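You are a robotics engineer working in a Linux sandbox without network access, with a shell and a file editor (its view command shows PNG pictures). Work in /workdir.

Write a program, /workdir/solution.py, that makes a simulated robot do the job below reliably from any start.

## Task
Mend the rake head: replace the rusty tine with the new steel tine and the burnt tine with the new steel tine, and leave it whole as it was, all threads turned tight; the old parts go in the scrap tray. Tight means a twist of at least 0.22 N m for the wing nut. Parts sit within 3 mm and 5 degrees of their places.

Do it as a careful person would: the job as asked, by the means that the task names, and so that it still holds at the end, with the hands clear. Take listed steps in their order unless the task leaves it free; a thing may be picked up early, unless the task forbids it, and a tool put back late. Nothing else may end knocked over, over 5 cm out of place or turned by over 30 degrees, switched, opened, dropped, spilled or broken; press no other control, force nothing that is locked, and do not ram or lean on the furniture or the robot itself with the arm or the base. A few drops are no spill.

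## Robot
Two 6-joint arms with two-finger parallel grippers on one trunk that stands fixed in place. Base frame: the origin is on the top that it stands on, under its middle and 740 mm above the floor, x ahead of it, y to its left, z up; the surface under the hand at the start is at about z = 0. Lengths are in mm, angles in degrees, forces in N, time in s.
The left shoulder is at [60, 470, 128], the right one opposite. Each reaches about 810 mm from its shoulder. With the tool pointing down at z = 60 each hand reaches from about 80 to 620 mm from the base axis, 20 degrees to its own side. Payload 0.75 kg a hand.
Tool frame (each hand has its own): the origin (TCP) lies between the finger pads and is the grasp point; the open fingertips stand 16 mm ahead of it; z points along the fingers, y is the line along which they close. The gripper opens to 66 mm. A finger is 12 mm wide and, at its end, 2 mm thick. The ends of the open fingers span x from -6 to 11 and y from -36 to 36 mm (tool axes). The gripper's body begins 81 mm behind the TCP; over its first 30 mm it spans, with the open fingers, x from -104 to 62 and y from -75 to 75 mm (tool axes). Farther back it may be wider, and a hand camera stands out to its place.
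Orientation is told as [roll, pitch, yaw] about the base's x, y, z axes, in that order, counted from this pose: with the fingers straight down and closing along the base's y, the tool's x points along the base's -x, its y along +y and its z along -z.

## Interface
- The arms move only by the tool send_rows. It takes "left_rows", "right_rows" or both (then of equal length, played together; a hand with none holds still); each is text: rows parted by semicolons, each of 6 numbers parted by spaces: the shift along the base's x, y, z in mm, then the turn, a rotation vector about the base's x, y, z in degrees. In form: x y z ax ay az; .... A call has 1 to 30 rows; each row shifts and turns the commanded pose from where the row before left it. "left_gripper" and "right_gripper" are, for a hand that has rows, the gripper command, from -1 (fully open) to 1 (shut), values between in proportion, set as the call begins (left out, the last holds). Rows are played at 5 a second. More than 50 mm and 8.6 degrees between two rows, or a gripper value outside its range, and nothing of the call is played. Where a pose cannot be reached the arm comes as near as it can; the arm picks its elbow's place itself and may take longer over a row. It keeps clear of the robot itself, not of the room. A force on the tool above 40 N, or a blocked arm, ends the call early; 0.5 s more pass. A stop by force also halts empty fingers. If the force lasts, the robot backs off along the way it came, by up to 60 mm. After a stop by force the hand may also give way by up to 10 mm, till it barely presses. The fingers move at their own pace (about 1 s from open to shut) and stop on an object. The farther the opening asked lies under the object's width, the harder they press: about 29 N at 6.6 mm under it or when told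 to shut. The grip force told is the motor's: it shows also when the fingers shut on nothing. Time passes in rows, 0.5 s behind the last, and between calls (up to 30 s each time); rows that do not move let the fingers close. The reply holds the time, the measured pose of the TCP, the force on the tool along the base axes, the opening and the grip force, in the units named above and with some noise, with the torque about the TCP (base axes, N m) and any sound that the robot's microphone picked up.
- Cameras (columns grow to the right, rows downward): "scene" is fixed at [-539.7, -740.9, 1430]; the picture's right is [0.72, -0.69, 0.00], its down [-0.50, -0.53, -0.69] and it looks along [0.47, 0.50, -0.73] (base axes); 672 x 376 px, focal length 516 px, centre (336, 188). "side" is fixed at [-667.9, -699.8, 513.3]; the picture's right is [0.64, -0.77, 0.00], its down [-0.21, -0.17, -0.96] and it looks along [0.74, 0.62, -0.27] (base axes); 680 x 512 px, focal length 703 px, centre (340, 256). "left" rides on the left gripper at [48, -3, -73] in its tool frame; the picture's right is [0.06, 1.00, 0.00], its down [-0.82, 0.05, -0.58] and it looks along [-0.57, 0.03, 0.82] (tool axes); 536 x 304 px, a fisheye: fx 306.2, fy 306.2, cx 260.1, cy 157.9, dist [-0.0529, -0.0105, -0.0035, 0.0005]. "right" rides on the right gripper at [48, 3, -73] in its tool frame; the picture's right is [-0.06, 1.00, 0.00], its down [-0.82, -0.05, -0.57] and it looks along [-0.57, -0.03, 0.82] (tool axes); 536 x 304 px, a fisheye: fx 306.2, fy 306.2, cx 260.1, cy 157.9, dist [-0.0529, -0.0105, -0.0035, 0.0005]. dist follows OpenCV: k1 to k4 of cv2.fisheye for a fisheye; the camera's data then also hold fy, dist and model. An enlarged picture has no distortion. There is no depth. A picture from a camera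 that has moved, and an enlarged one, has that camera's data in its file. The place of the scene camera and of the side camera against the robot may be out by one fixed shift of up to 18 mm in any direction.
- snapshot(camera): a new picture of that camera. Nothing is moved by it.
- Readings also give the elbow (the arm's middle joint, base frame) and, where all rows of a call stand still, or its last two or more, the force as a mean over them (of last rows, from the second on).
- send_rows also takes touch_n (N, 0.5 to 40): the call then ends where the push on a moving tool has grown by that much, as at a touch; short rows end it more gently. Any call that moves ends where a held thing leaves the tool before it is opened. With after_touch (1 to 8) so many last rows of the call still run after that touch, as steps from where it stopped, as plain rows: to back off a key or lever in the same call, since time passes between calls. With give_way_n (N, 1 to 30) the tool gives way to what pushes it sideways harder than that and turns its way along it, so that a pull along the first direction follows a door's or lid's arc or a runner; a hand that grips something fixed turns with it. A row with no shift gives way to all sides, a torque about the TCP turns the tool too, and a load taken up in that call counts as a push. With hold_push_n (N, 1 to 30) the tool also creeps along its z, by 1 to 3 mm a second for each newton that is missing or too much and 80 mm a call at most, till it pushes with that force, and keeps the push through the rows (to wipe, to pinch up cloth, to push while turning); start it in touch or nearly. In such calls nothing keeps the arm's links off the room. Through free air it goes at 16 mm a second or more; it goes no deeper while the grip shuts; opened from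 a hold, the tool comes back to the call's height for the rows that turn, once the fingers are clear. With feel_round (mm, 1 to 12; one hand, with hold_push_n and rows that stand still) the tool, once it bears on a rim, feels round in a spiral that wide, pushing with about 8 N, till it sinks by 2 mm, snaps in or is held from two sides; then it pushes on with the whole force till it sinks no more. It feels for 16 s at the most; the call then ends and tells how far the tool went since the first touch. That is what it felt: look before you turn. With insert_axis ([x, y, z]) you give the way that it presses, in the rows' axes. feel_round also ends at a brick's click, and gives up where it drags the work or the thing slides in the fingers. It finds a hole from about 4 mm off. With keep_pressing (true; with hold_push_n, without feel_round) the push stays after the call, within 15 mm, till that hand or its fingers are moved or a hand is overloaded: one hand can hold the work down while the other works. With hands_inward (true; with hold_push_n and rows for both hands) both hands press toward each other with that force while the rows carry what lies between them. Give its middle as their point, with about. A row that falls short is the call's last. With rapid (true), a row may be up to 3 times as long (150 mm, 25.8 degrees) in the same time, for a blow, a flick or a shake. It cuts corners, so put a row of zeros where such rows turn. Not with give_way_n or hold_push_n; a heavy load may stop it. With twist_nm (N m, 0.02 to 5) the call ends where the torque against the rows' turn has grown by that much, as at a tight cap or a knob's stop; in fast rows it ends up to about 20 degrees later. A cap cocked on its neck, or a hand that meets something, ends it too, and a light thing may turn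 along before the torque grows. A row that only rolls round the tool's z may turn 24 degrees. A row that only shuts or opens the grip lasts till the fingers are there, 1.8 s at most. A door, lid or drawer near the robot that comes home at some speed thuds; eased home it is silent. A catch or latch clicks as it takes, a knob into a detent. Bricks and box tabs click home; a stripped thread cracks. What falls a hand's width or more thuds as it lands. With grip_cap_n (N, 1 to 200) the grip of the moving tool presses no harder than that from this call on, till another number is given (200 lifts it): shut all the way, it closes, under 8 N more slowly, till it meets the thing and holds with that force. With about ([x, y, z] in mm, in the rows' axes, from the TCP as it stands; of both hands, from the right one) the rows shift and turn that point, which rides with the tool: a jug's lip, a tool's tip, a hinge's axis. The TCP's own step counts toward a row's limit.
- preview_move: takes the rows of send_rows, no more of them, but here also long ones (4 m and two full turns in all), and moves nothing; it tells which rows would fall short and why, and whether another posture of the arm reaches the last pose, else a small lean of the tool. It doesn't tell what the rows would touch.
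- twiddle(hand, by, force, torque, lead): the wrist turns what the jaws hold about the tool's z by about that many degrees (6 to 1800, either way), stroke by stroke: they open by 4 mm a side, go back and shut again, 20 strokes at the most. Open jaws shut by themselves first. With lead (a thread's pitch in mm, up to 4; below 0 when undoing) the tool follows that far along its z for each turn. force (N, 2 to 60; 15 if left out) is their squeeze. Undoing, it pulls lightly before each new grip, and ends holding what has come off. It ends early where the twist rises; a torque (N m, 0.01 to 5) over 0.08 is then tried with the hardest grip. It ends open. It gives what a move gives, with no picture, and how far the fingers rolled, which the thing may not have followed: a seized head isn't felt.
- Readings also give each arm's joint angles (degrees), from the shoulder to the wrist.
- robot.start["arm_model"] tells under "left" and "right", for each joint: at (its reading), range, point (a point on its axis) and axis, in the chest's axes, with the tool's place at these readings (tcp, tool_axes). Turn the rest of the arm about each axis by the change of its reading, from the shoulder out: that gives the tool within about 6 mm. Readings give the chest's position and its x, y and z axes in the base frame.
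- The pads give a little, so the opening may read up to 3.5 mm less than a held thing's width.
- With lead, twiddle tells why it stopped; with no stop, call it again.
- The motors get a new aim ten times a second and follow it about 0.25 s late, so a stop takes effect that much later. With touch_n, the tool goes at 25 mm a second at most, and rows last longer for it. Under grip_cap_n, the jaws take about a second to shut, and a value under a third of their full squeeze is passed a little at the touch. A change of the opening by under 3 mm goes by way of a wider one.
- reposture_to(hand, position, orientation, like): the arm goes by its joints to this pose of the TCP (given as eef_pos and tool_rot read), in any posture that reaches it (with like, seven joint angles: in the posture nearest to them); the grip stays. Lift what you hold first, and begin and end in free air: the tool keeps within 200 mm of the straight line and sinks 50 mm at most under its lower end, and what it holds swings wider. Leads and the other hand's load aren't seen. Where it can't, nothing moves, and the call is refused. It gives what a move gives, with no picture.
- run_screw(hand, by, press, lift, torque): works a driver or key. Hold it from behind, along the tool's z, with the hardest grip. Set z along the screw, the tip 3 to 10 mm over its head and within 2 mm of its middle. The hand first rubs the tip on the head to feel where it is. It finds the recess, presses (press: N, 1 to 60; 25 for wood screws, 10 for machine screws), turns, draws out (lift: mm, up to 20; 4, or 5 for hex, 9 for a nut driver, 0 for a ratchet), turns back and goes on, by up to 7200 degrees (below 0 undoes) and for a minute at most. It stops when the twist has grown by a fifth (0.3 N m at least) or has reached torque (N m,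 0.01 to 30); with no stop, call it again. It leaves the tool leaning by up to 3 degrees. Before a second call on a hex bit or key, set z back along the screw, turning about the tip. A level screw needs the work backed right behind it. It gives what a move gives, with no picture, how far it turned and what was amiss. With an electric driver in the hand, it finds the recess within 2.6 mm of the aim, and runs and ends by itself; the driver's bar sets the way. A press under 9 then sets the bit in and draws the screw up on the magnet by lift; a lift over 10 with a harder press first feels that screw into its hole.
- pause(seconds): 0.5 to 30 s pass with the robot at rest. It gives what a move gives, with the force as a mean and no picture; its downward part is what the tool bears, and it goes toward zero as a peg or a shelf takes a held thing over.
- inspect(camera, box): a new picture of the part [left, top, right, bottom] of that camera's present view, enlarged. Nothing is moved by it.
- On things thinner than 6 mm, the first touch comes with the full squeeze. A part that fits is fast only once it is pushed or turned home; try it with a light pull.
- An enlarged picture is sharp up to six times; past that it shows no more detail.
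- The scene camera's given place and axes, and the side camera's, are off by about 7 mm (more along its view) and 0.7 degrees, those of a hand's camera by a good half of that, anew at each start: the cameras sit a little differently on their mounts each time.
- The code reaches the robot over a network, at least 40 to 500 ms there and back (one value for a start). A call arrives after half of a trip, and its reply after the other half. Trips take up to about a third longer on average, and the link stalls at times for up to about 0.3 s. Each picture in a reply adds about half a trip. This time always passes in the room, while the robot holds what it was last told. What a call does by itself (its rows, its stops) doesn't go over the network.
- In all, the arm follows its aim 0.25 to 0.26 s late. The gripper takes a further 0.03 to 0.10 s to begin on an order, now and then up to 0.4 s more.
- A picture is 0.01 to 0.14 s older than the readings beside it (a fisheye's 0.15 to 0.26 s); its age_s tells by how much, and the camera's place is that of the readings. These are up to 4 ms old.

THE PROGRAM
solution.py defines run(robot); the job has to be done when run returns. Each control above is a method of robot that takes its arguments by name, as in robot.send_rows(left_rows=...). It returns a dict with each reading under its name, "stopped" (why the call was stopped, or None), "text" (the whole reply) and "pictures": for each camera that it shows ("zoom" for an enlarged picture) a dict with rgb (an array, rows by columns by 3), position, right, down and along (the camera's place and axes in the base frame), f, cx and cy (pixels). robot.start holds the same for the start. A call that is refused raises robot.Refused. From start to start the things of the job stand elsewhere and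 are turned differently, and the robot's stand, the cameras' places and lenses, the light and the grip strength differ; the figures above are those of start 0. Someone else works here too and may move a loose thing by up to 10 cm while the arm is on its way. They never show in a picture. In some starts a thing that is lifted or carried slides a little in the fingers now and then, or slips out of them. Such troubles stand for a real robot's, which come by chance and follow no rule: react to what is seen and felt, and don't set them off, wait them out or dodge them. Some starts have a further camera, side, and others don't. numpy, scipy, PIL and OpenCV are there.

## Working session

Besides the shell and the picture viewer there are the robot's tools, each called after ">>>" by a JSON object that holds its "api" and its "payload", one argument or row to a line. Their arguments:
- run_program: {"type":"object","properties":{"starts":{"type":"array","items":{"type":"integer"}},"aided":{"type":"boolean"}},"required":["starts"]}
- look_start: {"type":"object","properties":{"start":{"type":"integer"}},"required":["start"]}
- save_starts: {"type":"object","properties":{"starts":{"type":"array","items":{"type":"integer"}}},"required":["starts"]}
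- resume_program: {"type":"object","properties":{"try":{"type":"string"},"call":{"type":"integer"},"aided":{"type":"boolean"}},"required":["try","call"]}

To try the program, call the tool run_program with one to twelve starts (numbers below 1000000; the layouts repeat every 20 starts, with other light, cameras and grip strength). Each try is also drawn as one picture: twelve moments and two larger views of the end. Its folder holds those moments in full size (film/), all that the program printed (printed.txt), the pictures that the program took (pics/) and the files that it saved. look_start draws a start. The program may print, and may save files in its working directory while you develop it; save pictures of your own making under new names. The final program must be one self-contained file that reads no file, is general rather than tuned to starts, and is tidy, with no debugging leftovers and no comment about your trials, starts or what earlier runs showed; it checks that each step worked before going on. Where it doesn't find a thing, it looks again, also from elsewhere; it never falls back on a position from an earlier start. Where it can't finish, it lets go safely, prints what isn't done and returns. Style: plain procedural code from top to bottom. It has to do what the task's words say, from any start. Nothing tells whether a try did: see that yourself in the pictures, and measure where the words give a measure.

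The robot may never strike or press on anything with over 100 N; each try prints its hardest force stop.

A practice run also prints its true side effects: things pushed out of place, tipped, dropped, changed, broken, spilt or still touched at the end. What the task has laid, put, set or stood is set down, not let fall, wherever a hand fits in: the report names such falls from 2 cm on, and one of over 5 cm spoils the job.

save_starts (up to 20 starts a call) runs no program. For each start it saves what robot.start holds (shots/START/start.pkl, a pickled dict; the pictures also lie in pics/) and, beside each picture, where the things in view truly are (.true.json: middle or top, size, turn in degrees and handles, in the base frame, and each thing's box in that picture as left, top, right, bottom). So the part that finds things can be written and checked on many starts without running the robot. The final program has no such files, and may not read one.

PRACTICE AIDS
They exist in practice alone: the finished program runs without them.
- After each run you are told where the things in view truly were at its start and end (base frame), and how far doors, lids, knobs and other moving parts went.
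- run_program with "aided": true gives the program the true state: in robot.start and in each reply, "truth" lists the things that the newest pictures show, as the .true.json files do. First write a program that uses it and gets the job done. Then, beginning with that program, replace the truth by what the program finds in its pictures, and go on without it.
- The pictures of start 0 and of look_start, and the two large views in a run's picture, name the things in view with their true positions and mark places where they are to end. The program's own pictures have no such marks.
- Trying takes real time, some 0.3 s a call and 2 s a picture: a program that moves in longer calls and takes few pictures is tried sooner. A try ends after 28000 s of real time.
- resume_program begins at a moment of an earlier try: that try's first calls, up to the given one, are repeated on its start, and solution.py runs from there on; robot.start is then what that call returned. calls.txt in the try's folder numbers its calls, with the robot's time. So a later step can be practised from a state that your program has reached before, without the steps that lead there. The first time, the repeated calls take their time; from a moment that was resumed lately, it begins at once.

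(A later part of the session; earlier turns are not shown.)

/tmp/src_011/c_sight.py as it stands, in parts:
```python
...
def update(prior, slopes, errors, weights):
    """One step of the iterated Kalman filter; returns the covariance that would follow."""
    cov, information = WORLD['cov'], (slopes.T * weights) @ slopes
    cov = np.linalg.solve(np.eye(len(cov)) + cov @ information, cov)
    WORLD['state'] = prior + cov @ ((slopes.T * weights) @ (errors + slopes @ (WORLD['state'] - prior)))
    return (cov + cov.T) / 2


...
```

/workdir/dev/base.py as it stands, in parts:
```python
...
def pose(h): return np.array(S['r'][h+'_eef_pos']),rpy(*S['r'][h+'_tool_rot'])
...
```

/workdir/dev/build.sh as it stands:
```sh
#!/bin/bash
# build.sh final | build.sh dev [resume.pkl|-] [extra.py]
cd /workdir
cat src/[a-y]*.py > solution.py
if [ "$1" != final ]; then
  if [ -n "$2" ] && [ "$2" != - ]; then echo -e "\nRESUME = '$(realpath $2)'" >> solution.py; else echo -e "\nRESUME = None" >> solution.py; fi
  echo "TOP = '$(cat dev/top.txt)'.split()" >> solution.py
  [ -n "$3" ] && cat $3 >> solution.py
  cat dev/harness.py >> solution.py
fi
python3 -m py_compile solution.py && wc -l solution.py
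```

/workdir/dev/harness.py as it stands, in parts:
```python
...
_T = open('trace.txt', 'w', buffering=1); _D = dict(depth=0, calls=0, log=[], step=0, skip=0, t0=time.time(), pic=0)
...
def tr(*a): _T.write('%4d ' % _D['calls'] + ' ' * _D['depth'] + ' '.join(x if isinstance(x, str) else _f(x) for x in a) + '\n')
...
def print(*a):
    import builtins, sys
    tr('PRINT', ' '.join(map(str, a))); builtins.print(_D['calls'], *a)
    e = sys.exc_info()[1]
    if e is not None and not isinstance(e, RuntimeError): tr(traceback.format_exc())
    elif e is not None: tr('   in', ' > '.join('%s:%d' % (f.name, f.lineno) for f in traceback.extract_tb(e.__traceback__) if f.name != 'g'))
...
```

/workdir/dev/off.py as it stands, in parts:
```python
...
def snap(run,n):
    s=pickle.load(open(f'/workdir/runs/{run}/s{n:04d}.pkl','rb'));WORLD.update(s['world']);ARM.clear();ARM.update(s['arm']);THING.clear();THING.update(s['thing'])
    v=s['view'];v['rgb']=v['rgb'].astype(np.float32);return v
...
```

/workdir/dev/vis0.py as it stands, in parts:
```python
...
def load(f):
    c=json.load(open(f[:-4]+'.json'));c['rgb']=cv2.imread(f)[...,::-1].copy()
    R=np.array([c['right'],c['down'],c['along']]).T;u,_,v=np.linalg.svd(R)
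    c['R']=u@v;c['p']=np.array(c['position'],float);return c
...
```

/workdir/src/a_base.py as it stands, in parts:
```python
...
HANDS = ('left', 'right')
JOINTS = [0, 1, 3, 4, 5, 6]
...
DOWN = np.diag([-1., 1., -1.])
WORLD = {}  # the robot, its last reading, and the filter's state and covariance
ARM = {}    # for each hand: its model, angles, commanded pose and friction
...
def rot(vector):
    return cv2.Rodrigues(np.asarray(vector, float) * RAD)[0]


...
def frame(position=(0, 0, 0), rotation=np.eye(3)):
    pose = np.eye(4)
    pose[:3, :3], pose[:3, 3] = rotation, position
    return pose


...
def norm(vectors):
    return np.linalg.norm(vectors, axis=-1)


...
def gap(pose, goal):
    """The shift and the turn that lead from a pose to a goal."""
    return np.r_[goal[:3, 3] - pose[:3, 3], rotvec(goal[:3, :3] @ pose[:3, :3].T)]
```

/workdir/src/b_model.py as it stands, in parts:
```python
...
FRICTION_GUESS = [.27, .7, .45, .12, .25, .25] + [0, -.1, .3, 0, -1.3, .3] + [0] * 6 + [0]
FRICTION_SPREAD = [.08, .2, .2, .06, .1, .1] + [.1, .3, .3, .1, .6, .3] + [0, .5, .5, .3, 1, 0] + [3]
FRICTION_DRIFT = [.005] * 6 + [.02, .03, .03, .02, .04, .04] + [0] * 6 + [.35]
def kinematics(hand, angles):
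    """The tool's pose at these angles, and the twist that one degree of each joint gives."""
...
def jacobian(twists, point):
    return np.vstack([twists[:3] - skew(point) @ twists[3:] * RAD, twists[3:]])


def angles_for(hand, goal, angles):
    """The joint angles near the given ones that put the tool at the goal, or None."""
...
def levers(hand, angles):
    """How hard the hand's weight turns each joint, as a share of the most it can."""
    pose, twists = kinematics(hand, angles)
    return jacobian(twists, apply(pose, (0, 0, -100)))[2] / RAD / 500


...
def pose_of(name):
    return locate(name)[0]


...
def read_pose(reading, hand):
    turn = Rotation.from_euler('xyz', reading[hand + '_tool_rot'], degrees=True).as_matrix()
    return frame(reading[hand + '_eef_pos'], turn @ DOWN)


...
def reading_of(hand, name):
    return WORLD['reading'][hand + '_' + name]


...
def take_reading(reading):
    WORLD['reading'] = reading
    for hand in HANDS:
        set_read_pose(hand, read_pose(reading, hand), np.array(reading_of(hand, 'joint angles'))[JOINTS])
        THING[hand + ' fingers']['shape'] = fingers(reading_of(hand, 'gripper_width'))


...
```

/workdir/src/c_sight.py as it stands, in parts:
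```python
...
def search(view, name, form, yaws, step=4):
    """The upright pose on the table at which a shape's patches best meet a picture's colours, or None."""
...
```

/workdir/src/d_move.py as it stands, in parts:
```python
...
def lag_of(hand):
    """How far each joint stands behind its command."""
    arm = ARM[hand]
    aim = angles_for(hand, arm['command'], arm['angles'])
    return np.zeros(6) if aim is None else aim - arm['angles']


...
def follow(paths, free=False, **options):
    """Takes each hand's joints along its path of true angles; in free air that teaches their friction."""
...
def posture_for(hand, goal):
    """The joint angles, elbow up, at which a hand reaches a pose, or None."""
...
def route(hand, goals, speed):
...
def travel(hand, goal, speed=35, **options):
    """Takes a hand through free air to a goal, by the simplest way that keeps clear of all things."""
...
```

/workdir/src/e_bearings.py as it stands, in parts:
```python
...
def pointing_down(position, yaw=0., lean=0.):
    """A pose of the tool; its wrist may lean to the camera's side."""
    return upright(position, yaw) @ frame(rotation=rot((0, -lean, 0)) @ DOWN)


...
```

```bash
cd /workdir/dev; cat > t46.py <<'E'
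from off import *
import re
run,n0,n1,h=sys.argv[1],int(sys.argv[2]),int(sys.argv[3]),sys.argv[4]
L=pickle.load(open(f'/workdir/runs/{run}/log.pkl','rb'))
for H in ('upto','all','before','measured','sag'):
    snap(run,n0);cmd=ARM[h]['command'].copy();out=[]
    for e in L:
        if not n0<e['n']<=n1 or h+'_rows' not in e['args']: continue
        rows=np.array([[float(x) for x in s.split()] for s in e['args'][h+'_rows'].split(';')]);r=e['r']
        m=re.search(r'can: row (\d+)',r['text']);ang=angles_for(h,read_pose(r,h),np.array(r[h+'_joint angles'])[JOINTS])
        if m and H=='upto': rows=rows[:int(m[1])]
        if m and H=='before': rows=rows[:int(m[1])-1]
        for w in rows: cmd=frame(cmd[:3,3]+w[:3],rot(w[3:])@cmd[:3,:3])
        if m and H=='measured': cmd=read_pose(r,h)
        if m and H=='sag' or r['stopped']: cmd=kinematics(h,ang+np.array([0,-.1,.3,0,-1.1,.3]))[0]
        if m: out.append('  short %d'%e['n'])
        if len(rows)>=7 and not m: a=angles_for(h,cmd,ang);out.append('%d %s'%(e['n'],np.round(a-ang,1) if a is not None else None))
    print(H);print('\n'.join(out))
E
python3 t46.py 019_start140 245 336 left > /tmp/o; python3 - <<'E'
t=open('/tmp/o').read().split('\n');cols=[];
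for l in t:
    if l in('upto','all','before','measured','sag'): cols.append([l])
    elif l: cols[-1].append(l)
for r in zip(*cols): print(''.join('%-40s'%x for x in r))
E
```

```text
upto                                    all                                     before                                  measured                                sag                                     
252 [ 1.5  1.1  0.1 -0.9 -0.7  2.7]     252 [ 1.5  1.1  0.1 -0.9 -0.7  2.7]     252 [ 1.5  1.1  0.1 -0.9 -0.7  2.7]     252 [ 1.5  1.1  0.1 -0.9 -0.7  2.7]     252 [ 1.5  1.1  0.1 -0.9 -0.7  2.7]     
  short 254                               short 254                               short 254                               short 254                               short 254                             
257 [-0.4  2.4 -0.7 -0.9 -2.1  2.7]     257 [-0.7  3.9 -0.4 -1.3 -3.3  4.6]     257 [-0.1  0.9 -1.1 -0.4 -0.9  0.9]     257 [-0.5 -0.3 -1.4  0.2 -0.1 -1.3]     257 [-0.5 -0.5 -1.1  0.3 -1.1 -1.1]     
271 [ 0.2  3.2  0.3 -1.4 -2.6  3.5]     271 [-0.1  5.   0.4 -2.1 -3.9  5.5]     271 [ 0.5  1.4  0.2 -0.8 -1.4  1.5]     271 [ 0.2 -0.1  0.  -0.1 -0.5 -0.8]     271 [ 0.2 -0.2  0.3 -0.1 -1.6 -0.5]     
  short 275                               short 275                               short 275                               short 275                               short 275                             
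278 [-1.3  3.5  0.2 -2.  -3.8  3.3]     278 [-2.6  6.4  1.  -3.6 -7.   5.8]     278 [ 0.1  0.8 -0.7 -0.7 -0.6  1. ]     278 [ 0.2  0.1 -1.   0.   0.1 -0.2]     278 [ 0.2 -0.1 -0.7  0.2 -1.  -0. ]     
292 [-1.9  3.9  1.2 -2.3 -4.7  3. ]     292 [-3.2  6.9  2.  -4.1 -8.1  5.6]     292 [-0.4  1.   0.3 -0.9 -1.4  0.7]     292 [-0.3  0.2  0.  -0.2 -0.8 -0.5]     292 [-0.3  0.1  0.3 -0.1 -1.8 -0.2]     
  short 294                               short 294                               short 294                               short 294                               short 294                             
297 [-2.8  3.8  1.3 -2.3 -6.1  2.9]     297 [ -5.3   7.1   2.9  -4.2 -11.3   4.8]297 [-0.1  1.  -0.6 -0.8 -1.1  1.4]     297 [ 0.9 -0.2 -1.1 -0.2  0.2  1. ]     297 [ 0.9 -0.4 -0.8 -0.  -0.8  1.3]     
311 [-1.9  4.8  2.4 -3.7 -6.5  5.3]     311 [ -4.4   9.1   3.5  -7.1 -11.8   8.7]311 [ 0.8  1.   0.9 -1.1 -1.2  2.7]     311 [ 1.7 -0.6  0.6 -0.2  0.2  2. ]     311 [ 1.7 -0.7  0.9 -0.1 -0.9  2.3]     
  short 313                               short 313                               short 313                               short 313                               short 313                             
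316 [-2.8  4.3  2.  -3.  -7.6  3.8]     316 [ -5.8   8.5   4.1  -5.8 -14.3   7.1]316 [ 0.2  0.9 -0.5 -1.  -1.2  1.4]     316 [ 0.1  0.  -1.4 -0.1 -0.1 -0.7]     316 [ 0.1 -0.1 -1.1  0.  -1.1 -0.5]     
328 [-1.3  2.1  1.1  0.2 -4.4  0.8]     328 [-2.4  4.1  2.9  0.1 -8.2  1.4]     328 [-0.2  0.3 -1.   0.1 -0.6  0.2]     328 [ 0.3  0.5 -2.4 -0.2  1.1 -0.2]     328 [ 0.6  1.3 -3.  -0.   1.8  0.2]     
```

```bash
cd /workdir; for d in runs/0[01]*; do [ -f $d/trace.txt ] || continue; n=$(grep -c "====" $d/trace.txt); s=$(grep -E "STOP.*(left the|leaves|slip)|SOUND" $d/trace.txt | grep -v click | head -4 | cut -c1-110 | tr '\n' ';'); echo "$d steps=$n $s"; done | grep -v 019_ | tail -50
```

```text
runs/011_start0 steps=5 
runs/011_start4 steps=5 
runs/011_start5 steps=2 
runs/011_start7 steps=2 
runs/012_start20 steps=2 
runs/012_start21 steps=2 
runs/012_start22 steps=2 
runs/012_start23 steps=2 
runs/012_start24 steps=2 
runs/012_start25 steps=2 
runs/012_start26 steps=2 
runs/012_start27 steps=2 
runs/012_start28 steps=2 
runs/012_start29 steps=2 
runs/012_start31 steps=2 
runs/012_start34 steps=2   26    STOP stopped in row 7 (left hand): the held thing left the tool; the commanded pose is now the measure;  26    SOUND heard thud;
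runs/013_start20 steps=3 
runs/013_start24 steps=3 
runs/013_start27 steps=5 
runs/013_start31 steps=10 
runs/014_start40 steps=9 
runs/014_start44 steps=6   90     STOP stopped in row 6 (left hand): the held thing left the tool; the commanded pose is now the measur; 182     STOP stopped in row 4 (left hand): the held thing left the tool; the commanded pose is now the measur; 207     STOP stopped in row 4 (left hand): the held thing left the tool; the commanded pose is now the measur; 232     STOP stopped in row 6 (left hand): the held thing left the tool; the commanded pose is now the measur;
runs/014_start47 steps=9 
runs/014_start51 steps=9 
runs/015_start60 steps=3 
runs/015_start65 steps=3   65  SOUND heard thud;
runs/016_start106 steps=14 
runs/016_start80 steps=12 
runs/016_start84 steps=14 
runs/016_start87 steps=15  941    SOUND heard thud;
runs/017_start100 steps=16  602     STOP stopped in row 4 (right hand): the held thing left the tool; the commanded pose is now the measu; 642     STOP stopped in row 5 (right hand): the held thing left the tool; the commanded pose is now the measu; 665     STOP stopped in row 10 (right hand): the held thing left the tool; the commanded pose is now the meas; 779     STOP stopped in row 16 (left hand): the held thing left the tool; the commanded pose is now the measu;
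runs/017_start104 steps=17  321     STOP stopped in row 1 (right hand): the held thing left the tool; the commanded pose is now the measu;
runs/017_start107 steps=16  537     STOP stopped in row 4 (right hand): the held thing left the tool; the commanded pose is now the measu; 572     STOP stopped in row 27 (right hand): the held thing left the tool; the commanded pose is now the meas; 621     STOP stopped in row 6 (right hand): the held thing left the tool; the commanded pose is now the measu; 649     STOP stopped in row 29 (right hand): the held thing left the tool; the commanded pose is now the meas;
runs/017_start114 steps=16 
runs/018_start120 steps=16 
runs/018_start124 steps=17 
runs/018_start127 steps=16 
runs/018_start131 steps=17  682     STOP stopped in row 5 (right hand): the held thing left the tool; the commanded pose is now the measu;
```

```bash
cd /workdir; show(){ echo "== $1 $2"; awk -v a=$(($2-$3)) -v b=$(($2+$4)) '$1>=a && $1<=b' runs/$1/trace.txt | grep -vE "fit view|held" | cut -c1-170 | head -${5:-14}; }; show 012_start34 26 5 1; show 014_start44 90 5 1; show 016_start87 941 4 1; show 017_start100 602 2 0 8; show 017_start100 779 3 1; show 017_start104 321 4 1;  show 017_start107 537 2 0 8; cat runs/012_start34/printed.txt | tail -5
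```

```text
== 012_start34 26
  21  pin view21 new tine 0.43 on left [3.56 0.13 6.34] [ 0.36 -5.1  -0.  ]
  22  pin view22 new tine 0.50 on left [3.26 0.28 5.14] [0.36 0.03 0.02]
  22  travel left <258.0 204.1 248.1 y-64.8 t0.4>
  23   = off [-0.61 -0.2  -0.93  0.41  0.31 -0.11] F[ 5.4 -7.   3.7] Tz-0.15 w11.5
  24  pin view24 new tine 0.44 on left [4.86 0.15 4.21] [ 0.72 -3.34  0.01]
  25  travel left <106.2 199.2 127.1 y-90.0 t38.3>
  26    SOUND heard thud
  26 Traceback (most recent call last):
  26 END real 126
== 014_start44 90
  85    = off [ 0.01  0.67 -0.2   0.49  0.21 -0.32] F[-6.7 10.9 -2.4] Tz0.08 w54.2
  86    roll 181.91 <313.7 -2.5 153.7 y27.6 t0.2> F[-3.4  5.4 -0.1] Tz-0.11 w37.8
  86     nut height 1.39
  87   roll -180 <314.8 -0.2 151.1 y-151.4 t0.7> F[ 0.9  1.5 -1.2] Tz0.07 w53.8
  88    roll 179.70 <314.7 -1.1 151.6 y27.1 t0.1> F[ 5.1 -8.4  4. ] Tz-0.09 w36.3
  88     nut height 2.01
  89   roll -180 <318.1 5.5 150.7 y-150.9 t1.2> F[-1.9  9.5 -3.3] Tz0.12 w54.2
  90    roll 179.68 <331.4 20.3 150.0 y-99.8 t2.5> F[ 2.8 -6.   1.7] Tz0.04 w0.0
  90     nut height 2.01
  91   roll -180 <345.0 23.2 156.4 y128.1 t2.6> F[ 2.8 -0.1 -2.4] Tz0.62 w54.2
== 016_start87 941
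 937    = off [-0.09 -0.98  1.01 -0.83 -0.28  0.06] F[ 4.8 -6.2  0.5] Tz-0.10 w36.0
 937   move l<309.3 148.9 152.1 y43.7 t0.6> speed=3
 938    = off [-0.14 -1.39 12.72 -0.95 -0.69 -0.13] F[-4.3  5.8 16.9] Tz-0.02 w36.0
 939    spot view939 NUT FOUND 0.58 of 1 <308.5 148.0 143.9 y43.7 t1.3> shift [-0.1  -0.11  0.18] [-0.22 -0.3   0.1 ]
 941    SOUND heard thud
 941   grip 54 <309.6 145.7 160.2 y43.7 t1.4> F[-3.3  3.  -1.2] Tz0.06 w54.0
 942  spot view942 NUT NONE 0.22 of 6 <308.4 149.3 139.6 y-161.2 t0.0> shift [ 1.09 -0.46 -1.38] [-0.    0.    4.86]
 942  PRINT trouble: a wing nut does not show between the jaws
 942     in attempt:1996 > put_nut_on:1504 > centre_on_nut:1327 > expect:1214 > require:965
 942  regain_footing
== 017_start100 602
 600    STOP stopped in row 9 (right hand): the arm was blocked; the commanded pose is now the measured one
 600   roll 180 <312.1 -53.5 147.9 y140.0 t2.1> F[-1.   2.   2.6] Tz-1.36 w60.9
 601   spot view601 NUT FOUND 0.58 of 1 <311.8 -57.0 134.5 y-89.8 t0.0> shift [-0.75  0.14  0.75] [-0.    0.    8.84]
 601   settle r<311.6 -57.7 154.9 y90.2 t0.0> tolerance=0.70
 602  PRINT trouble: a hand met something
 602     in attempt:2053 > put_nut_on:1540 > run_down:1523 > swing_back:1387 > centre_on_nut:1356 > settle:1004 > require:966
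 602  regain_footing
== 017_start100 779
 776   roll 0 <310.6 103.5 154.9 y-25.9 t0.6> F[-1.   1.3 -1.1] Tz-0.01 w54.2
 777   spot view777 NUT FOUND 0.65 of 1 <310.8 104.8 133.9 y153.4 t0.0> shift [ 0.22 -0.15  0.01] [  0.    -0.   -11.58]
 777   settle l<310.9 104.7 154.7 y-26.6 t0.0> tolerance=0.70
 778    = off [ 0.57 -0.03  0.35 -0.43 -0.38  0.66] F[ 0.3 -0.8  0.1] Tz0.11 w54.2
 779    roll -115.82 <310.9 102.9 154.9 y-120.4 t1.0> F[ 1.7 -0.3  0.6] Tz-0.44 w15.7
 779     nut height 0.25
 779    tighten left 0.11
 779     tight False
 780   roll 180 <310.0 101.7 151.3 y58.9 t1.5> F[ 4.4 -5.3  1.2] Tz-0.06 w53.9
== 017_start104 321
 317   = off [ 2.57 -0.53 -0.16 -0.14 -0.23 -0.17] F[-0.5  2.5  2.4] Tz-0.11 w11.5
 319   spot view319 TINE FOUND 0.65 of 6 <309.0 -417.6 157.8 y89.6 t0.4> shift [-0.79  0.22  2.44] [-0.03  7.57  0.  ]
 319  share_in view318 4 1.00
 319  lay_tine_down right burnt tine <306.0 -364.0 4.0 y90.0 t0.0>
 319   move r<305.9 -411.6 118.8 y90.0 t0.0> free=True
 320    = off [-0.97 -1.92 -0.31 -0.21 -0.15 -0.32] F[ 0.7 -0.4  2.5] Tz-0.07 w0.0
 320   move r<305.9 -411.6 104.5 y90.0 t0.0> speed=3
 321    = off [-1.5  -2.13 13.67 -0.22 -0.04 -0.32] F[-2.  -0.8 -1.2] Tz-0.03 w0.0
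 321   move r<305.9 -394.4 110.3 y90.0 t0.0> r<305.9 -377.7 105.6 y90.0 t0.0> r<305.9 -362.2 97.9 y90.0 t0.0> r<305.9 -348.4 87.4 y90.0 t0.0> r<305.9 -336.9 74.4 y90.0 t0
 322    = off [-0.11 -0.41  0.17  0.11  0.08  0.27] F[ 0.8 -0.7  3.6] Tz0.15 w0.0
 322  PRINT trouble: a tine has left the jaws
 322     in attempt:2053 > scrap_tine:1961 > lay_tine_down:1905 > require:966
 322  regain_footing
== 017_start107 537
 535   spot view535 NUT FOUND 0.63 of 1 <308.3 -12.0 134.0 y-33.8 t0.0> shift [0.31 0.04 0.02] [ 0.   -0.   -1.47]
 535   settle r<308.0 -11.8 154.8 y146.2 t0.0> tolerance=0.70
 537  PRINT trouble: a hand met something
 537     in attempt:2053 > put_nut_on:1540 > run_down:1523 > swing_back:1387 > centre_on_nut:1356 > settle:1004 > require:966
 537  regain_footing
RuntimeError: the left hand was stopped on its way
```

```bash
cd /workdir; cp -r src src_bak19; cat > dev/x_sync.py <<'E'

def _euler(pose): return Rotation.from_matrix(pose[:3, :3] @ DOWN).as_euler('xyz', degrees=True).tolist()
def _wiggle(h, tag):
    base = pose_of(h); lags = []
    for d in ((25, 0, 0), (0, 25, 20), (-25, 0, -20), (0, -25, 0), (0, 0, 25), (0, 0, 0)):
        follow({h: route(h, [frame(d) @ base], 12)}); lags.append(lag_of(h))
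    tr(tag, 'mean lag', (np.max(lags, 0) + np.min(lags, 0)) / 2, 'band', np.ptp(lags, axis=0) / 2, pose_of(h))
def mend(to_do):
    h, r = 'left', WORLD['robot']
    travel(h, pointing_down((260, 300, 250))); _wiggle(h, 'before')
    for shift in ((0, 0, 0), (12, -9, 10), (0, 0, 0)):
        goal = frame(shift) @ ARM[h]['command']; t = WORLD['reading']['clock']
        rep = r.reposture_to(hand=h, position=goal[:3, 3].tolist(), orientation=_euler(goal), like=reading_of(h, 'joint angles'))
        take_reading(rep); ARM[h]['command'] = goal
        tr('reposture', rep['clock'] - t, gap(goal, read_pose(rep, h)), lag_of(h)); tr(rep['text'].replace('\n', ' | ')[-420:])
        _wiggle(h, 'after')
    for goal in (pointing_down((185, 352, 46), 26.7, 25), pointing_down((120, 297, 30), 15, 45), pointing_down((250, 200, 60), 0, 0), pointing_down((650, 100, 60), 0, 0), pointing_down((100, 300, 20), 0, 0), pointing_down((100, 300, 20), 90, 0), pointing_down((60, 90, 20), 90, 0), pointing_down((60, 90, 20), -90, 0)):
        t = time.time(); rep = r.preview_move(left_rows=' '.join('%.2f' % v for v in gap(ARM[h]['command'], goal)))
        tr('preview', goal, time.time() - t, str([k for k in rep]), str(posture_for(h, goal))); _T.write(rep['text'] + '\n')
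    to_do.clear()
E
dev/build.sh dev - dev/x_sync.py
```

```text
2327 solution.py
```

>>> {"api": "run_program", "payload": {
  "starts": [20],
  "aided": true
}}

```text
start 20: the program ran to its end; ended at 66 s after 44 calls; force stops 0; side effects: none; picture: runs/020_start20/film.png
truly, at the start (base frame, mm): steel tine middle [310.0, 280.0, 72.0], turned -90.0 degrees; steel tine middle [310.0, 240.0, 72.0], turned -90.0 degrees; steel tine middle [310.0, 200.0, 72.0], turned -90.0 degrees; steel tine middle [310.0, 160.0, 72.0], turned -90.0 degrees; steel tine middle [310.0, 120.0, 72.0], turned -90.0 degrees; steel tine middle [286.0, 474.0, 79.0], turned -90.0 degrees; steel tine middle [310.0, 40.0, 72.0], turned -90.0 degrees; steel tine middle [286.0, 418.0, 79.0], turned -90.0 degrees; steel tine middle [310.0, -40.0, 72.0], turned -90.0 degrees; keeper strip middle [310.0, 100.0, 127.0], turned -90.0 degrees; wing nut middle [310.0, 260.0, 144.0], turned -90.0 degrees; wing nut middle [310.0, 100.0, 144.0], turned -90.0 degrees; wing nut middle [310.0, -60.0, 144.0], turned -90.0 degrees; rusty tine middle [310.0, 80.0, 72.0], turned -90.0 degrees; burnt tine middle [310.0, 0.0, 72.0], turned -90.0 degrees; scrap tray top [310.0, -265.0, 4.0], turned -90.0 degrees
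truly, at the end (base frame, mm): steel tine middle [310.0, 280.0, 72.0], turned -90.0 degrees; steel tine middle [310.0, 240.0, 72.0], turned -90.0 degrees; steel tine middle [310.0, 200.0, 72.0], turned -90.0 degrees; steel tine middle [310.0, 160.0, 72.0], turned -90.0 degrees; steel tine middle [310.0, 120.0, 72.0], turned -90.0 degrees; steel tine middle [286.0, 474.0, 79.0], turned -90.0 degrees; steel tine middle [310.0, 40.0, 72.0], turned -90.0 degrees; steel tine middle [286.0, 418.0, 79.0], turned -90.0 degrees; steel tine middle [310.0, -40.0, 72.0], turned -90.0 degrees; keeper strip middle [310.0, 100.0, 127.0], turned -90.0 degrees; wing nut middle [310.0, 260.0, 144.0], turned -90.0 degrees; wing nut middle [310.0, 100.0, 144.0], turned -90.0 degrees; wing nut middle [310.0, -60.0, 144.0], turned -90.0 degrees; rusty tine middle [310.0, 80.0, 72.0], turned -90.0 degrees; burnt tine middle [310.0, 0.0, 72.0], turned -90.0 degrees; scrap tray top [310.0, -265.0, 4.0], turned -90.0 degrees
44 The rake head is mended.
```

```bash
cd /workdir; cut -c1-520 runs/020_start20/trace.txt
```

```text
   0 travel left <260.0 300.0 250.0 y-0.0 t0.0>
   1  = off [ 1.2  0.6 -3.2 -0.2 -0.4 -0.2] F[ 3.7 -4.6  3.7] Tz0.07 w66.0
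   7 before mean lag [ 0.25 -0.25  0.11 -0.05 -1.    0.56] band [0.45 0.42 0.75 0.29 0.46 0.46] <262.2 299.8 249.8 y-0.3 t0.8>
   8 reposture 1.20 [ 0.18 -0.32 -2.53  0.56  0.79 -0.11] [ 0.03 -0.67  0.11 -0.08 -0.4   0.14]
   8 , 494.0, 431.9] | right_eef_pos: [271.6, -95.2, 296.3] | right_tool_rot: [-1.1, 0.6, 0.3] | right_force: [1.0, 0.4, 1.4] | right_wrist_torque: [-0.02, 0.04, 0.01] | right_gripper_width: 66.0 | right_grasp_force: 0.2 | right_joint angles: [60.5, 18.8, 0.0, 51.0, 0.0, 111.4, 60.2] | right_elbow: [135.1, -337.0, 393.1] | chest position: [-0.1, 0.2, 128.0] | chest axes: [[1.0, 0.0, 0.0], [0.0, 1.0, 0.0], [0.0, 0.0, 1.0]]
  14 after mean lag [-0.03 -0.6  -0.46  0.04 -0.08 -0.1 ] band [0.36 0.46 0.64 0.28 0.3  0.24] <264.6 298.4 247.4 y-0.0 t1.2>
  15 reposture 1.20 [-3.1   0.15 -6.7   0.66  1.16 -0.28] [-0.21 -0.29 -0.99 -0.24 -0.03  0.05]
  15  486.0, 433.0] | right_eef_pos: [271.6, -95.2, 296.2] | right_tool_rot: [-1.1, 0.6, 0.3] | right_force: [0.0, -0.1, 0.1] | right_wrist_torque: [-0.02, 0.05, 0.04] | right_gripper_width: 66.0 | right_grasp_force: 0.1 | right_joint angles: [60.6, 18.8, 0.0, 51.1, 0.0, 111.4, 60.2] | right_elbow: [135.1, -337.0, 393.1] | chest position: [-0.1, 0.2, 128.0] | chest axes: [[1.0, 0.0, 0.0], [0.0, 1.0, 0.0], [0.0, 0.0, 1.0]]
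  21 after mean lag [-0.14 -0.51 -0.72  0.06  0.18 -0.19] band [0.43 0.47 0.63 0.2  0.3  0.35] <276.0 292.6 255.2 y0.5 t1.7>
  22 reposture 1.20 [ 1.   -0.33 -5.49  0.74  1.06 -0.  ] [ 0.15 -0.94 -0.17 -0.1  -0.18  0.14]
  22 486.1, 433.0] | right_eef_pos: [271.6, -95.2, 296.2] | right_tool_rot: [-1.1, 0.6, 0.3] | right_force: [0.1, 0.0, -0.1] | right_wrist_torque: [-0.01, 0.02, -0.01] | right_gripper_width: 66.0 | right_grasp_force: 0.0 | right_joint angles: [60.6, 18.8, 0.0, 51.1, 0.0, 111.3, 60.2] | right_elbow: [135.1, -337.0, 393.1] | chest position: [-0.1, 0.2, 128.0] | chest axes: [[1.0, 0.0, 0.0], [0.0, 1.0, 0.0], [0.0, 0.0, 1.0]]
  28 after mean lag [-0.23 -0.63 -0.43  0.02 -0.05 -0.23] band [0.15 0.45 0.57 0.31 0.17 0.37] <277.9 292.1 256.3 y0.7 t2.2>
  29 preview <185.0 352.0 46.0 y26.7 t25.0> 0.87 ['stopped', 'text', 'left hand would fall short', 'truth', 'pictures'] [ 72.34 -22.3  154.42 -30.16  56.03 117.92]
left hand would fall short: row 1 (row 1: the arm would meet the robot's body; short by 15.0 mm and 2.0 degrees; no clear posture reaches the last pose from here; it does with the tool turned by [4.0, 14.0, 4.0] degrees about the base axes)
  30 preview <120.0 297.0 30.0 y15.0 t45.0> 0.59 ['stopped', 'text', 'every row is in reach', 'truth', 'pictures'] [109.99   1.22 147.16 -38.93  67.04 152.15]
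every row is in reach
  31 preview <250.0 200.0 60.0 y-0.0 t0.0> 0.43 ['stopped', 'text', 'every row is in reach', 'truth', 'pictures'] [ 54.86   3.73 119.37   0.04  56.92  54.81]
every row is in reach
  32 preview <650.0 100.0 60.0 y-0.0 t0.0> 0.56 ['stopped', 'text', 'left hand would fall short', 'truth', 'pictures'] None
left hand would fall short: row 1 (row 1: the arm is stretched; short by 130.0 mm and 1.0 degrees; no clear posture reaches the last pose from here)
  33 preview <100.0 300.0 20.0 y-0.0 t0.0> 0.93 ['stopped', 'text', 'every row is in reach', 'truth', 'pictures'] [ 76.76 -18.28 153.22   0.06  45.07  76.68]
every row is in reach
  34 preview <100.0 300.0 20.0 y90.0 t0.0> 0.77 ['stopped', 'text', 'every row is in reach', 'truth', 'pictures'] [ 76.76 -18.29 153.23   0.02  45.01 166.72]
every row is in reach
  35 preview <60.0 90.0 20.0 y90.0 t0.0> 0.66 ['stopped', 'text', 'left hand would fall short', 'truth', 'pictures'] None
left hand would fall short: row 1 (row 1: joint 6 at its end (1 is at the shoulder); short by 12.0 mm and 3.0 degrees; no clear posture reaches the last pose from here; it does with the tool turned by [0.0, -15.0, 0.0] degrees about the base axes)
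  36 preview <60.0 90.0 20.0 y-90.0 t0.0> 0.44 ['stopped', 'text', 'every row is in reach', 'truth', 'pictures'] [ 89.99  16.07 110.83  -0.    53.13  -0.04]
every row is in reach
  36 ==== step 1 empty_hands clock 52 real 90
  36  regain_footing
  38   grip 66.00 <280.0 292.3 253.4 y0.7 t1.8> F[-2.1  4.3 -3.2] Tz-0.08 w66.0
  38   rise_clear left
  40   grip 66.00 <272.2 -94.2 295.9 y0.3 t1.0> F[-1.5 -3.6 -1.1] Tz0.01 w66.0
  40   rise_clear right
  40 ==== step 2 withdraw clock 59 real 96
  42  grip 66 <280.8 291.4 251.4 y0.7 t1.3> F[-1.8  2.8 -2.3] Tz-0.01 w66.0
  42  grip 66 <272.2 -94.1 295.7 y0.3 t1.0> F[-2.5 -2.9  0.1] Tz-0.03 w66.0
  42  travel left <260.0 340.0 290.0 y-0.0 t0.0>
  43   = off [ 0.8 -2.1 -3.4  0.1  0.3  0.3] F[-0.1 -1.7 -4.4] Tz0.07 w66.0
  43  travel right <260.0 -340.0 290.0 y-0.0 t0.0>
  44   = off [ 0.3 -0.9  1.8  0.2 -0.2  0.1] F[4.7 4.6 3.7] Tz-0.04 w66.0
  44 PRINT The rake head is mended.
  44 END real 106
```

```bash
cd /workdir/dev; cat > t47.py <<'E'
from off import *
import os
np.set_printoptions(precision=2,linewidth=250)
allr=[]
for run in sorted(os.listdir('/workdir/runs')):
    if run[:3] not in('017','018','019'): continue
    L=pickle.load(open(f'/workdir/runs/{run}/log.pkl','rb'))
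    n0=int(sorted(glob.glob(f'/workdir/runs/{run}/s0*.pkl'))[0][-8:-4]);snap(run,n0)
    for h in HANDS:
        A=[];b=[];prev=None
        for e in L:
            r=e['r']
            if r.get('stopped') or 'out of reach' in r.get('text','') or (run[:3]=='019' and e['n']>230): break
            if h+'_eef_pos' not in r: continue
            ang=angles_for(h,read_pose(r,h),np.array(r[h+'_joint angles'])[JOINTS])
            f=(e.get('follow') or {}).get(h)
            if f and f['free'] and prev is not None and ang is not None:
                mv=ang-prev;way=np.sign(mv)*(np.abs(mv)>(.3 if f['n']<4 else 4))
                pose,tw=kinematics(h,ang);Ji=np.linalg.inv(jacobian(tw,pose[:3,3]))
                T=np.hstack([np.diag(way),np.eye(6),np.diag(levers(h,ang)),Ji])
                A+=list(T[way!=0]);b+=list(f['lag'][way!=0])
            prev=ang
        A=np.array(A);b=np.array(b)
        if len(b)<100: continue
        pr=np.array([1]*6+[.15]*6+[2]*6+[8,8,8,1,1,1.])
        w=np.ones(len(b))
        for _ in range(8):
            x=np.linalg.solve((A.T*w)@A/.15**2+np.diag(1/pr**2),(A.T*w)@b/.15**2);res=b-A@x;w=1/(1+(res/.25)**2)
        print(run,h[0],len(b),'band',x[:6],'fix',x[6:12],'lev',x[13:17],'d',x[18:],'res %.2f'%np.median(np.abs(res)));allr.append(x)
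allr=np.array(allr);print('mean',allr.mean(0));print('std ',allr.std(0))
E
python3 t47.py
```

```text
017_start100 l 252 band [0.23 0.26 0.43 0.04 0.1  0.14] fix [-0.03  0.03 -0.02  0.05  0.09  0.  ] lev [ 0.78  1.04 -0.03 -0.36] d [ 0.03 -0.98 -6.62  0.03 -0.09  0.05] res 0.13
017_start100 r 325 band [0.16 0.54 0.41 0.1  0.04 0.26] fix [0.04 0.35 0.02 0.03 0.05 0.28] lev [ 1.36  1.35  0.77 -1.84] d [ 0.11  2.34 -6.46  0.15  0.07 -0.15] res 0.15
017_start104 l 205 band [0.09 0.17 0.42 0.03 0.05 0.27] fix [-0.2   0.19 -0.01  0.17 -0.1   0.03] lev [ 0.63  1.66 -0.51 -1.75] d [-1.09 -1.82 -7.28  0.31 -0.12  0.08] res 0.15
017_start104 r 156 band [0.33 0.43 0.37 0.05 0.07 0.3 ] fix [ 0.09 -0.04 -0.04 -0.1  -0.01  0.02] lev [ 1.34  0.17  0.02 -0.46] d [ 1.05  2.03 -4.59  0.14  0.05 -0.18] res 0.12
017_start107 l 258 band [0.19 0.42 0.38 0.02 0.07 0.29] fix [ 0.06 -0.13  0.01  0.    0.08  0.03] lev [1.12 0.66 0.96 0.31] d [ 2.15 -1.38 -3.8   0.04  0.11  0.3 ] res 0.13
017_start107 r 311 band [ 0.16  0.54  0.4   0.1  -0.04  0.27] fix [-0.09  0.11 -0.03 -0.03  0.13  0.07] lev [1.47 0.23 1.06 2.53] d [ 0.88  1.34  1.03  0.47 -0.1   0.1 ] res 0.17
017_start114 l 225 band [0.2  0.31 0.45 0.07 0.09 0.26] fix [-0.03 -0.06 -0.04  0.06  0.11  0.01] lev [ 0.8   0.63  0.09 -0.65] d [ 0.93 -1.89 -3.16 -0.13 -0.09  0.11] res 0.13
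017_start114 r 411 band [0.2  0.61 0.41 0.   0.04 0.17] fix [-0.01  0.22 -0.1   0.03 -0.11  0.01] lev [ 1.61 -0.1   1.14  2.45] d [ 1.19  2.43 -1.72  0.28 -0.   -0.  ] res 0.14
018_start120 l 240 band [0.26 0.13 0.47 0.1  0.05 0.21] fix [-0.06 -0.15  0.01  0.07  0.01 -0.06] lev [ 0.53  1.28 -0.34 -0.91] d [-0.37 -0.33 -5.03  0.15  0.12  0.26] res 0.14
018_start120 r 284 band [0.25 0.62 0.5  0.08 0.03 0.28] fix [ 0.04  0.28 -0.05 -0.12 -0.03  0.16] lev [ 1.41  0.95 -0.07 -0.49] d [ 2.3   1.31 -5.96  0.05  0.09  0.08] res 0.16
018_start124 l 188 band [0.18 0.57 0.31 0.04 0.06 0.13] fix [-0.12  0.23 -0.1   0.01  0.17  0.07] lev [1.13 1.46 1.32 1.38] d [ 0.98 -1.74 -7.28 -0.16 -0.09  0.35] res 0.15
018_start124 r 342 band [0.24 0.49 0.41 0.01 0.1  0.42] fix [-0.01  0.41 -0.01  0.04 -0.02 -0.03] lev [ 1.32  0.88 -0.12 -1.08] d [ 0.01  0.24 -1.89  0.03 -0.14  0.25] res 0.20
018_start127 l 266 band [0.16 0.38 0.34 0.04 0.03 0.22] fix [-0.2   0.08 -0.08  0.04 -0.16  0.01] lev [ 0.81  0.98  0.09 -0.3 ] d [-0.26 -1.84 -1.27  0.13  0.07 -0.12] res 0.15
018_start127 r 322 band [0.14 0.67 0.47 0.05 0.03 0.24] fix [ 0.07  0.35 -0.08  0.03  0.05  0.03] lev [1.51 0.77 1.43 0.91] d [ 1.43  2.13 -5.06  0.17 -0.11 -0.33] res 0.17
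018_start131 l 295 band [0.19 0.41 0.3  0.08 0.01 0.23] fix [ 0.02  0.22 -0.03  0.01 -0.12  0.  ] lev [ 1.25  0.37 -0.74 -0.44] d [ 1.54 -2.58 -5.06  0.03 -0.01  0.5 ] res 0.16
018_start131 r 300 band [0.31 0.35 0.27 0.11 0.02 0.24] fix [-0.04  0.34 -0.07 -0.22 -0.03  0.05] lev [ 1.49  0.53  0.69 -0.64] d [-0.79  1.5  -2.01  0.16  0.13 -0.18] res 0.15
019_start140 l 100 band [0.05 0.32 0.29 0.11 0.03 0.25] fix [-0.09  0.05 -0.01  0.11  0.04  0.  ] lev [ 0.92  0.99 -0.25 -0.12] d [-0.2  -1.34 -3.09 -0.06 -0.12 -0.02] res 0.12
019_start145 l 113 band [0.39 0.1  0.39 0.07 0.07 0.17] fix [-0.04 -0.   -0.01  0.09 -0.03 -0.02] lev [ 0.53  1.42  0.06 -0.39] d [-0.72 -0.53 -5.12  0.31  0.1  -0.16] res 0.13
019_start146 l 119 band [0.2  0.53 0.43 0.08 0.05 0.29] fix [ 0.07  0.04 -0.02  0.08  0.06  0.01] lev [ 1.66  0.06 -0.14 -0.24] d [ 2.75 -3.5  -5.17 -0.27 -0.11  0.33] res 0.09
mean [ 0.21  0.41  0.39  0.06  0.05  0.24 -0.03  0.13 -0.04  0.02  0.01  0.04  0.    1.14  0.81  0.29 -0.11  0.    0.63 -0.24 -4.19  0.1  -0.01  0.07]
std  [0.08 0.16 0.06 0.03 0.03 0.06 0.08 0.17 0.04 0.09 0.09 0.07 0.   0.36 0.49 0.64 1.16 0.   1.08 1.81 2.2  0.17 0.1  0.22]
```

```bash
cd /workdir/dev; cat > t48.py <<'E'
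from off import *
import os
np.set_printoptions(precision=3,linewidth=250)
if not os.path.exists('/tmp/fr.pkl'):
    D=[]
    for run in sorted(os.listdir('/workdir/runs')):
        if run[:3] not in('017','018'): continue
        L=pickle.load(open(f'/workdir/runs/{run}/log.pkl','rb'))
        n0=int(sorted(glob.glob(f'/workdir/runs/{run}/s0*.pkl'))[0][-8:-4]);snap(run,n0)
        for h in HANDS:
            S=[];prev=None
            for e in L:
                r=e['r']
                if h+'_eef_pos' not in r: continue
                ang=angles_for(h,read_pose(r,h),np.array(r[h+'_joint angles'])[JOINTS])
                if h+'_rows' in e['args']:
                    f=(e.get('follow') or {}).get(h);s=dict(stop=bool(r['stopped']),n=e['n'])
                    if f and f['free'] and prev is not None and ang is not None and not r['stopped']:
                        mv=ang-prev;pose,tw=kinematics(h,ang);J=jacobian(tw,pose[:3,3])
                        s.update(way=np.sign(mv)*(np.abs(mv)>(.12 if f['n']<4 else 4)),J=J,lev=levers(h,ang),lag=f['lag'],far=np.abs(mv).max()>8,fric=f['fric'])
                    S.append(s)
                prev=ang
            D.append((run,h,S))
    pickle.dump(D,open('/tmp/fr.pkl','wb'))
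D=pickle.load(open('/tmp/fr.pkl','rb'))
def replay(terms,guess,spread,drift,stop):
    out=[];far=[];after=[]
    for run,h,S in D:
        x=np.array(guess(h),float);P=np.diag(np.square(spread));since=99
        for s in S:
            P=P+np.diag(np.square(stop if s['stop'] else drift));since=0 if s['stop'] else since+1
            if 'way' not in s: continue
            w=s['way'];T=np.hstack([np.diag(w),terms(s)]);res=(s['lag']-T@x)*(w!=0)
            if (w!=0).sum()>=3:
                e=norm((s['J']@res)[:3]);out.append(e)
                if s['far']: far.append(e)
                if since<6: after.append(e)
            T=T[w!=0];K=P@T.T@np.linalg.inv(T@P@T.T+np.diag(np.square([.08,.12,.15,.12,.15,.15])[w!=0]))
            x=x+K@res[w!=0].clip(-1,1);P=P-K@T@P
    return ' '.join('%s mean %.2f p90 %.2f |'%(n,np.mean(v),np.percentile(v,90)) for n,v in(('all',out),('far',far),('after',after)))
Ji=lambda s:np.linalg.inv(s['J'])
print('old',replay(lambda s:np.column_stack([np.eye(6),np.diag(s['lev']),Ji(s)[:,2].clip(-.6,.6)]),lambda h:FRICTION_GUESS,FRICTION_SPREAD,FRICTION_DRIFT,10*np.array(FRICTION_DRIFT)))
B=[.22,.55,.42,.08,.12,.25];BS=[.08,.2,.12,.05,.1,.08]
for fd in (.01,.02,.04):
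  for dd in (.05,.15,.35):
    for st in (1.5,3):
        print('new',fd,dd,st,replay(lambda s:np.column_stack([np.eye(6),np.diag(s['lev']),Ji(s)[:,:3]]),lambda h:B+[0]*6+[0,1.15,.8,.3,0,0]+[.6,-1.7 if h=='left' else 1.7,-4],
          BS+[.1,.2,.2,.1,.2,.2]+[0,.4,.5,.5,1,0]+[1.5,1.5,2.5],[.005]*6+[fd]*6+[0]*6+[dd]*3,[.01]*6+[.2]*6+[0]*6+[st]*3))
E
python3 t48.py
```

```text
old all mean 2.63 p90 5.31 | far mean 4.43 p90 8.39 | after mean 3.24 p90 6.65 |
new 0.01 0.05 1.5 all mean 2.37 p90 4.55 | far mean 3.53 p90 6.68 | after mean 3.55 p90 6.53 |
new 0.01 0.05 3 all mean 2.38 p90 4.61 | far mean 3.55 p90 6.70 | after mean 3.84 p90 7.91 |
new 0.01 0.15 1.5 all mean 2.43 p90 4.70 | far mean 3.58 p90 6.76 | after mean 3.37 p90 6.81 |
new 0.01 0.15 3 all mean 2.44 p90 4.73 | far mean 3.60 p90 6.80 | after mean 3.66 p90 8.14 |
new 0.01 0.35 1.5 all mean 2.51 p90 5.03 | far mean 3.67 p90 6.72 | after mean 3.46 p90 6.65 |
new 0.01 0.35 3 all mean 2.53 p90 5.04 | far mean 3.69 p90 6.80 | after mean 3.70 p90 7.71 |
new 0.02 0.05 1.5 all mean 2.41 p90 4.60 | far mean 3.65 p90 6.59 | after mean 3.54 p90 6.66 |
new 0.02 0.05 3 all mean 2.43 p90 4.66 | far mean 3.67 p90 6.72 | after mean 3.84 p90 8.17 |
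new 0.02 0.15 1.5 all mean 2.45 p90 4.76 | far mean 3.65 p90 6.78 | after mean 3.35 p90 6.64 |
new 0.02 0.15 3 all mean 2.46 p90 4.78 | far mean 3.67 p90 6.84 | after mean 3.64 p90 8.54 |
new 0.02 0.35 1.5 all mean 2.53 p90 5.03 | far mean 3.72 p90 6.91 | after mean 3.41 p90 6.76 |
new 0.02 0.35 3 all mean 2.54 p90 5.04 | far mean 3.74 p90 6.94 | after mean 3.65 p90 7.70 |
new 0.04 0.05 1.5 all mean 2.50 p90 4.97 | far mean 3.84 p90 6.87 | after mean 3.54 p90 6.74 |
new 0.04 0.05 3 all mean 2.52 p90 4.99 | far mean 3.86 p90 6.92 | after mean 3.82 p90 8.02 |
new 0.04 0.15 1.5 all mean 2.52 p90 5.02 | far mean 3.80 p90 7.06 | after mean 3.36 p90 6.51 |
new 0.04 0.15 3 all mean 2.53 p90 5.05 | far mean 3.82 p90 7.14 | after mean 3.63 p90 7.92 |
new 0.04 0.35 1.5 all mean 2.56 p90 5.13 | far mean 3.81 p90 6.99 | after mean 3.33 p90 6.83 |
new 0.04 0.35 3 all mean 2.57 p90 5.24 | far mean 3.82 p90 7.01 | after mean 3.56 p90 7.87 |
```

```bash
cd /workdir/dev; ls ../runs/019_start146/film | head -20; python3 - <<'E'
import cv2,numpy as np
a=cv2.imread('/workdir/start0/pics/000_side.png');b=cv2.imread('/workdir/start0/pics/000_scene.png')
print(a.shape,b.shape)
import glob
f=sorted(glob.glob('/workdir/runs/019_start146/film/*'));print([cv2.imread(x).shape for x in f[:3]])
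E
```

```text
00_0s.png
01_55s.png
02_102s.png
03_172s.png
04_267s.png
05_423s.png
06_696s.png
07_865s.png
08_1073s.png
09_1353s.png
10_1729s.png
11_2103s.png
(512, 680, 3) (376, 672, 3)
[(400, 640, 3), (400, 640, 3), (400, 640, 3)]
```

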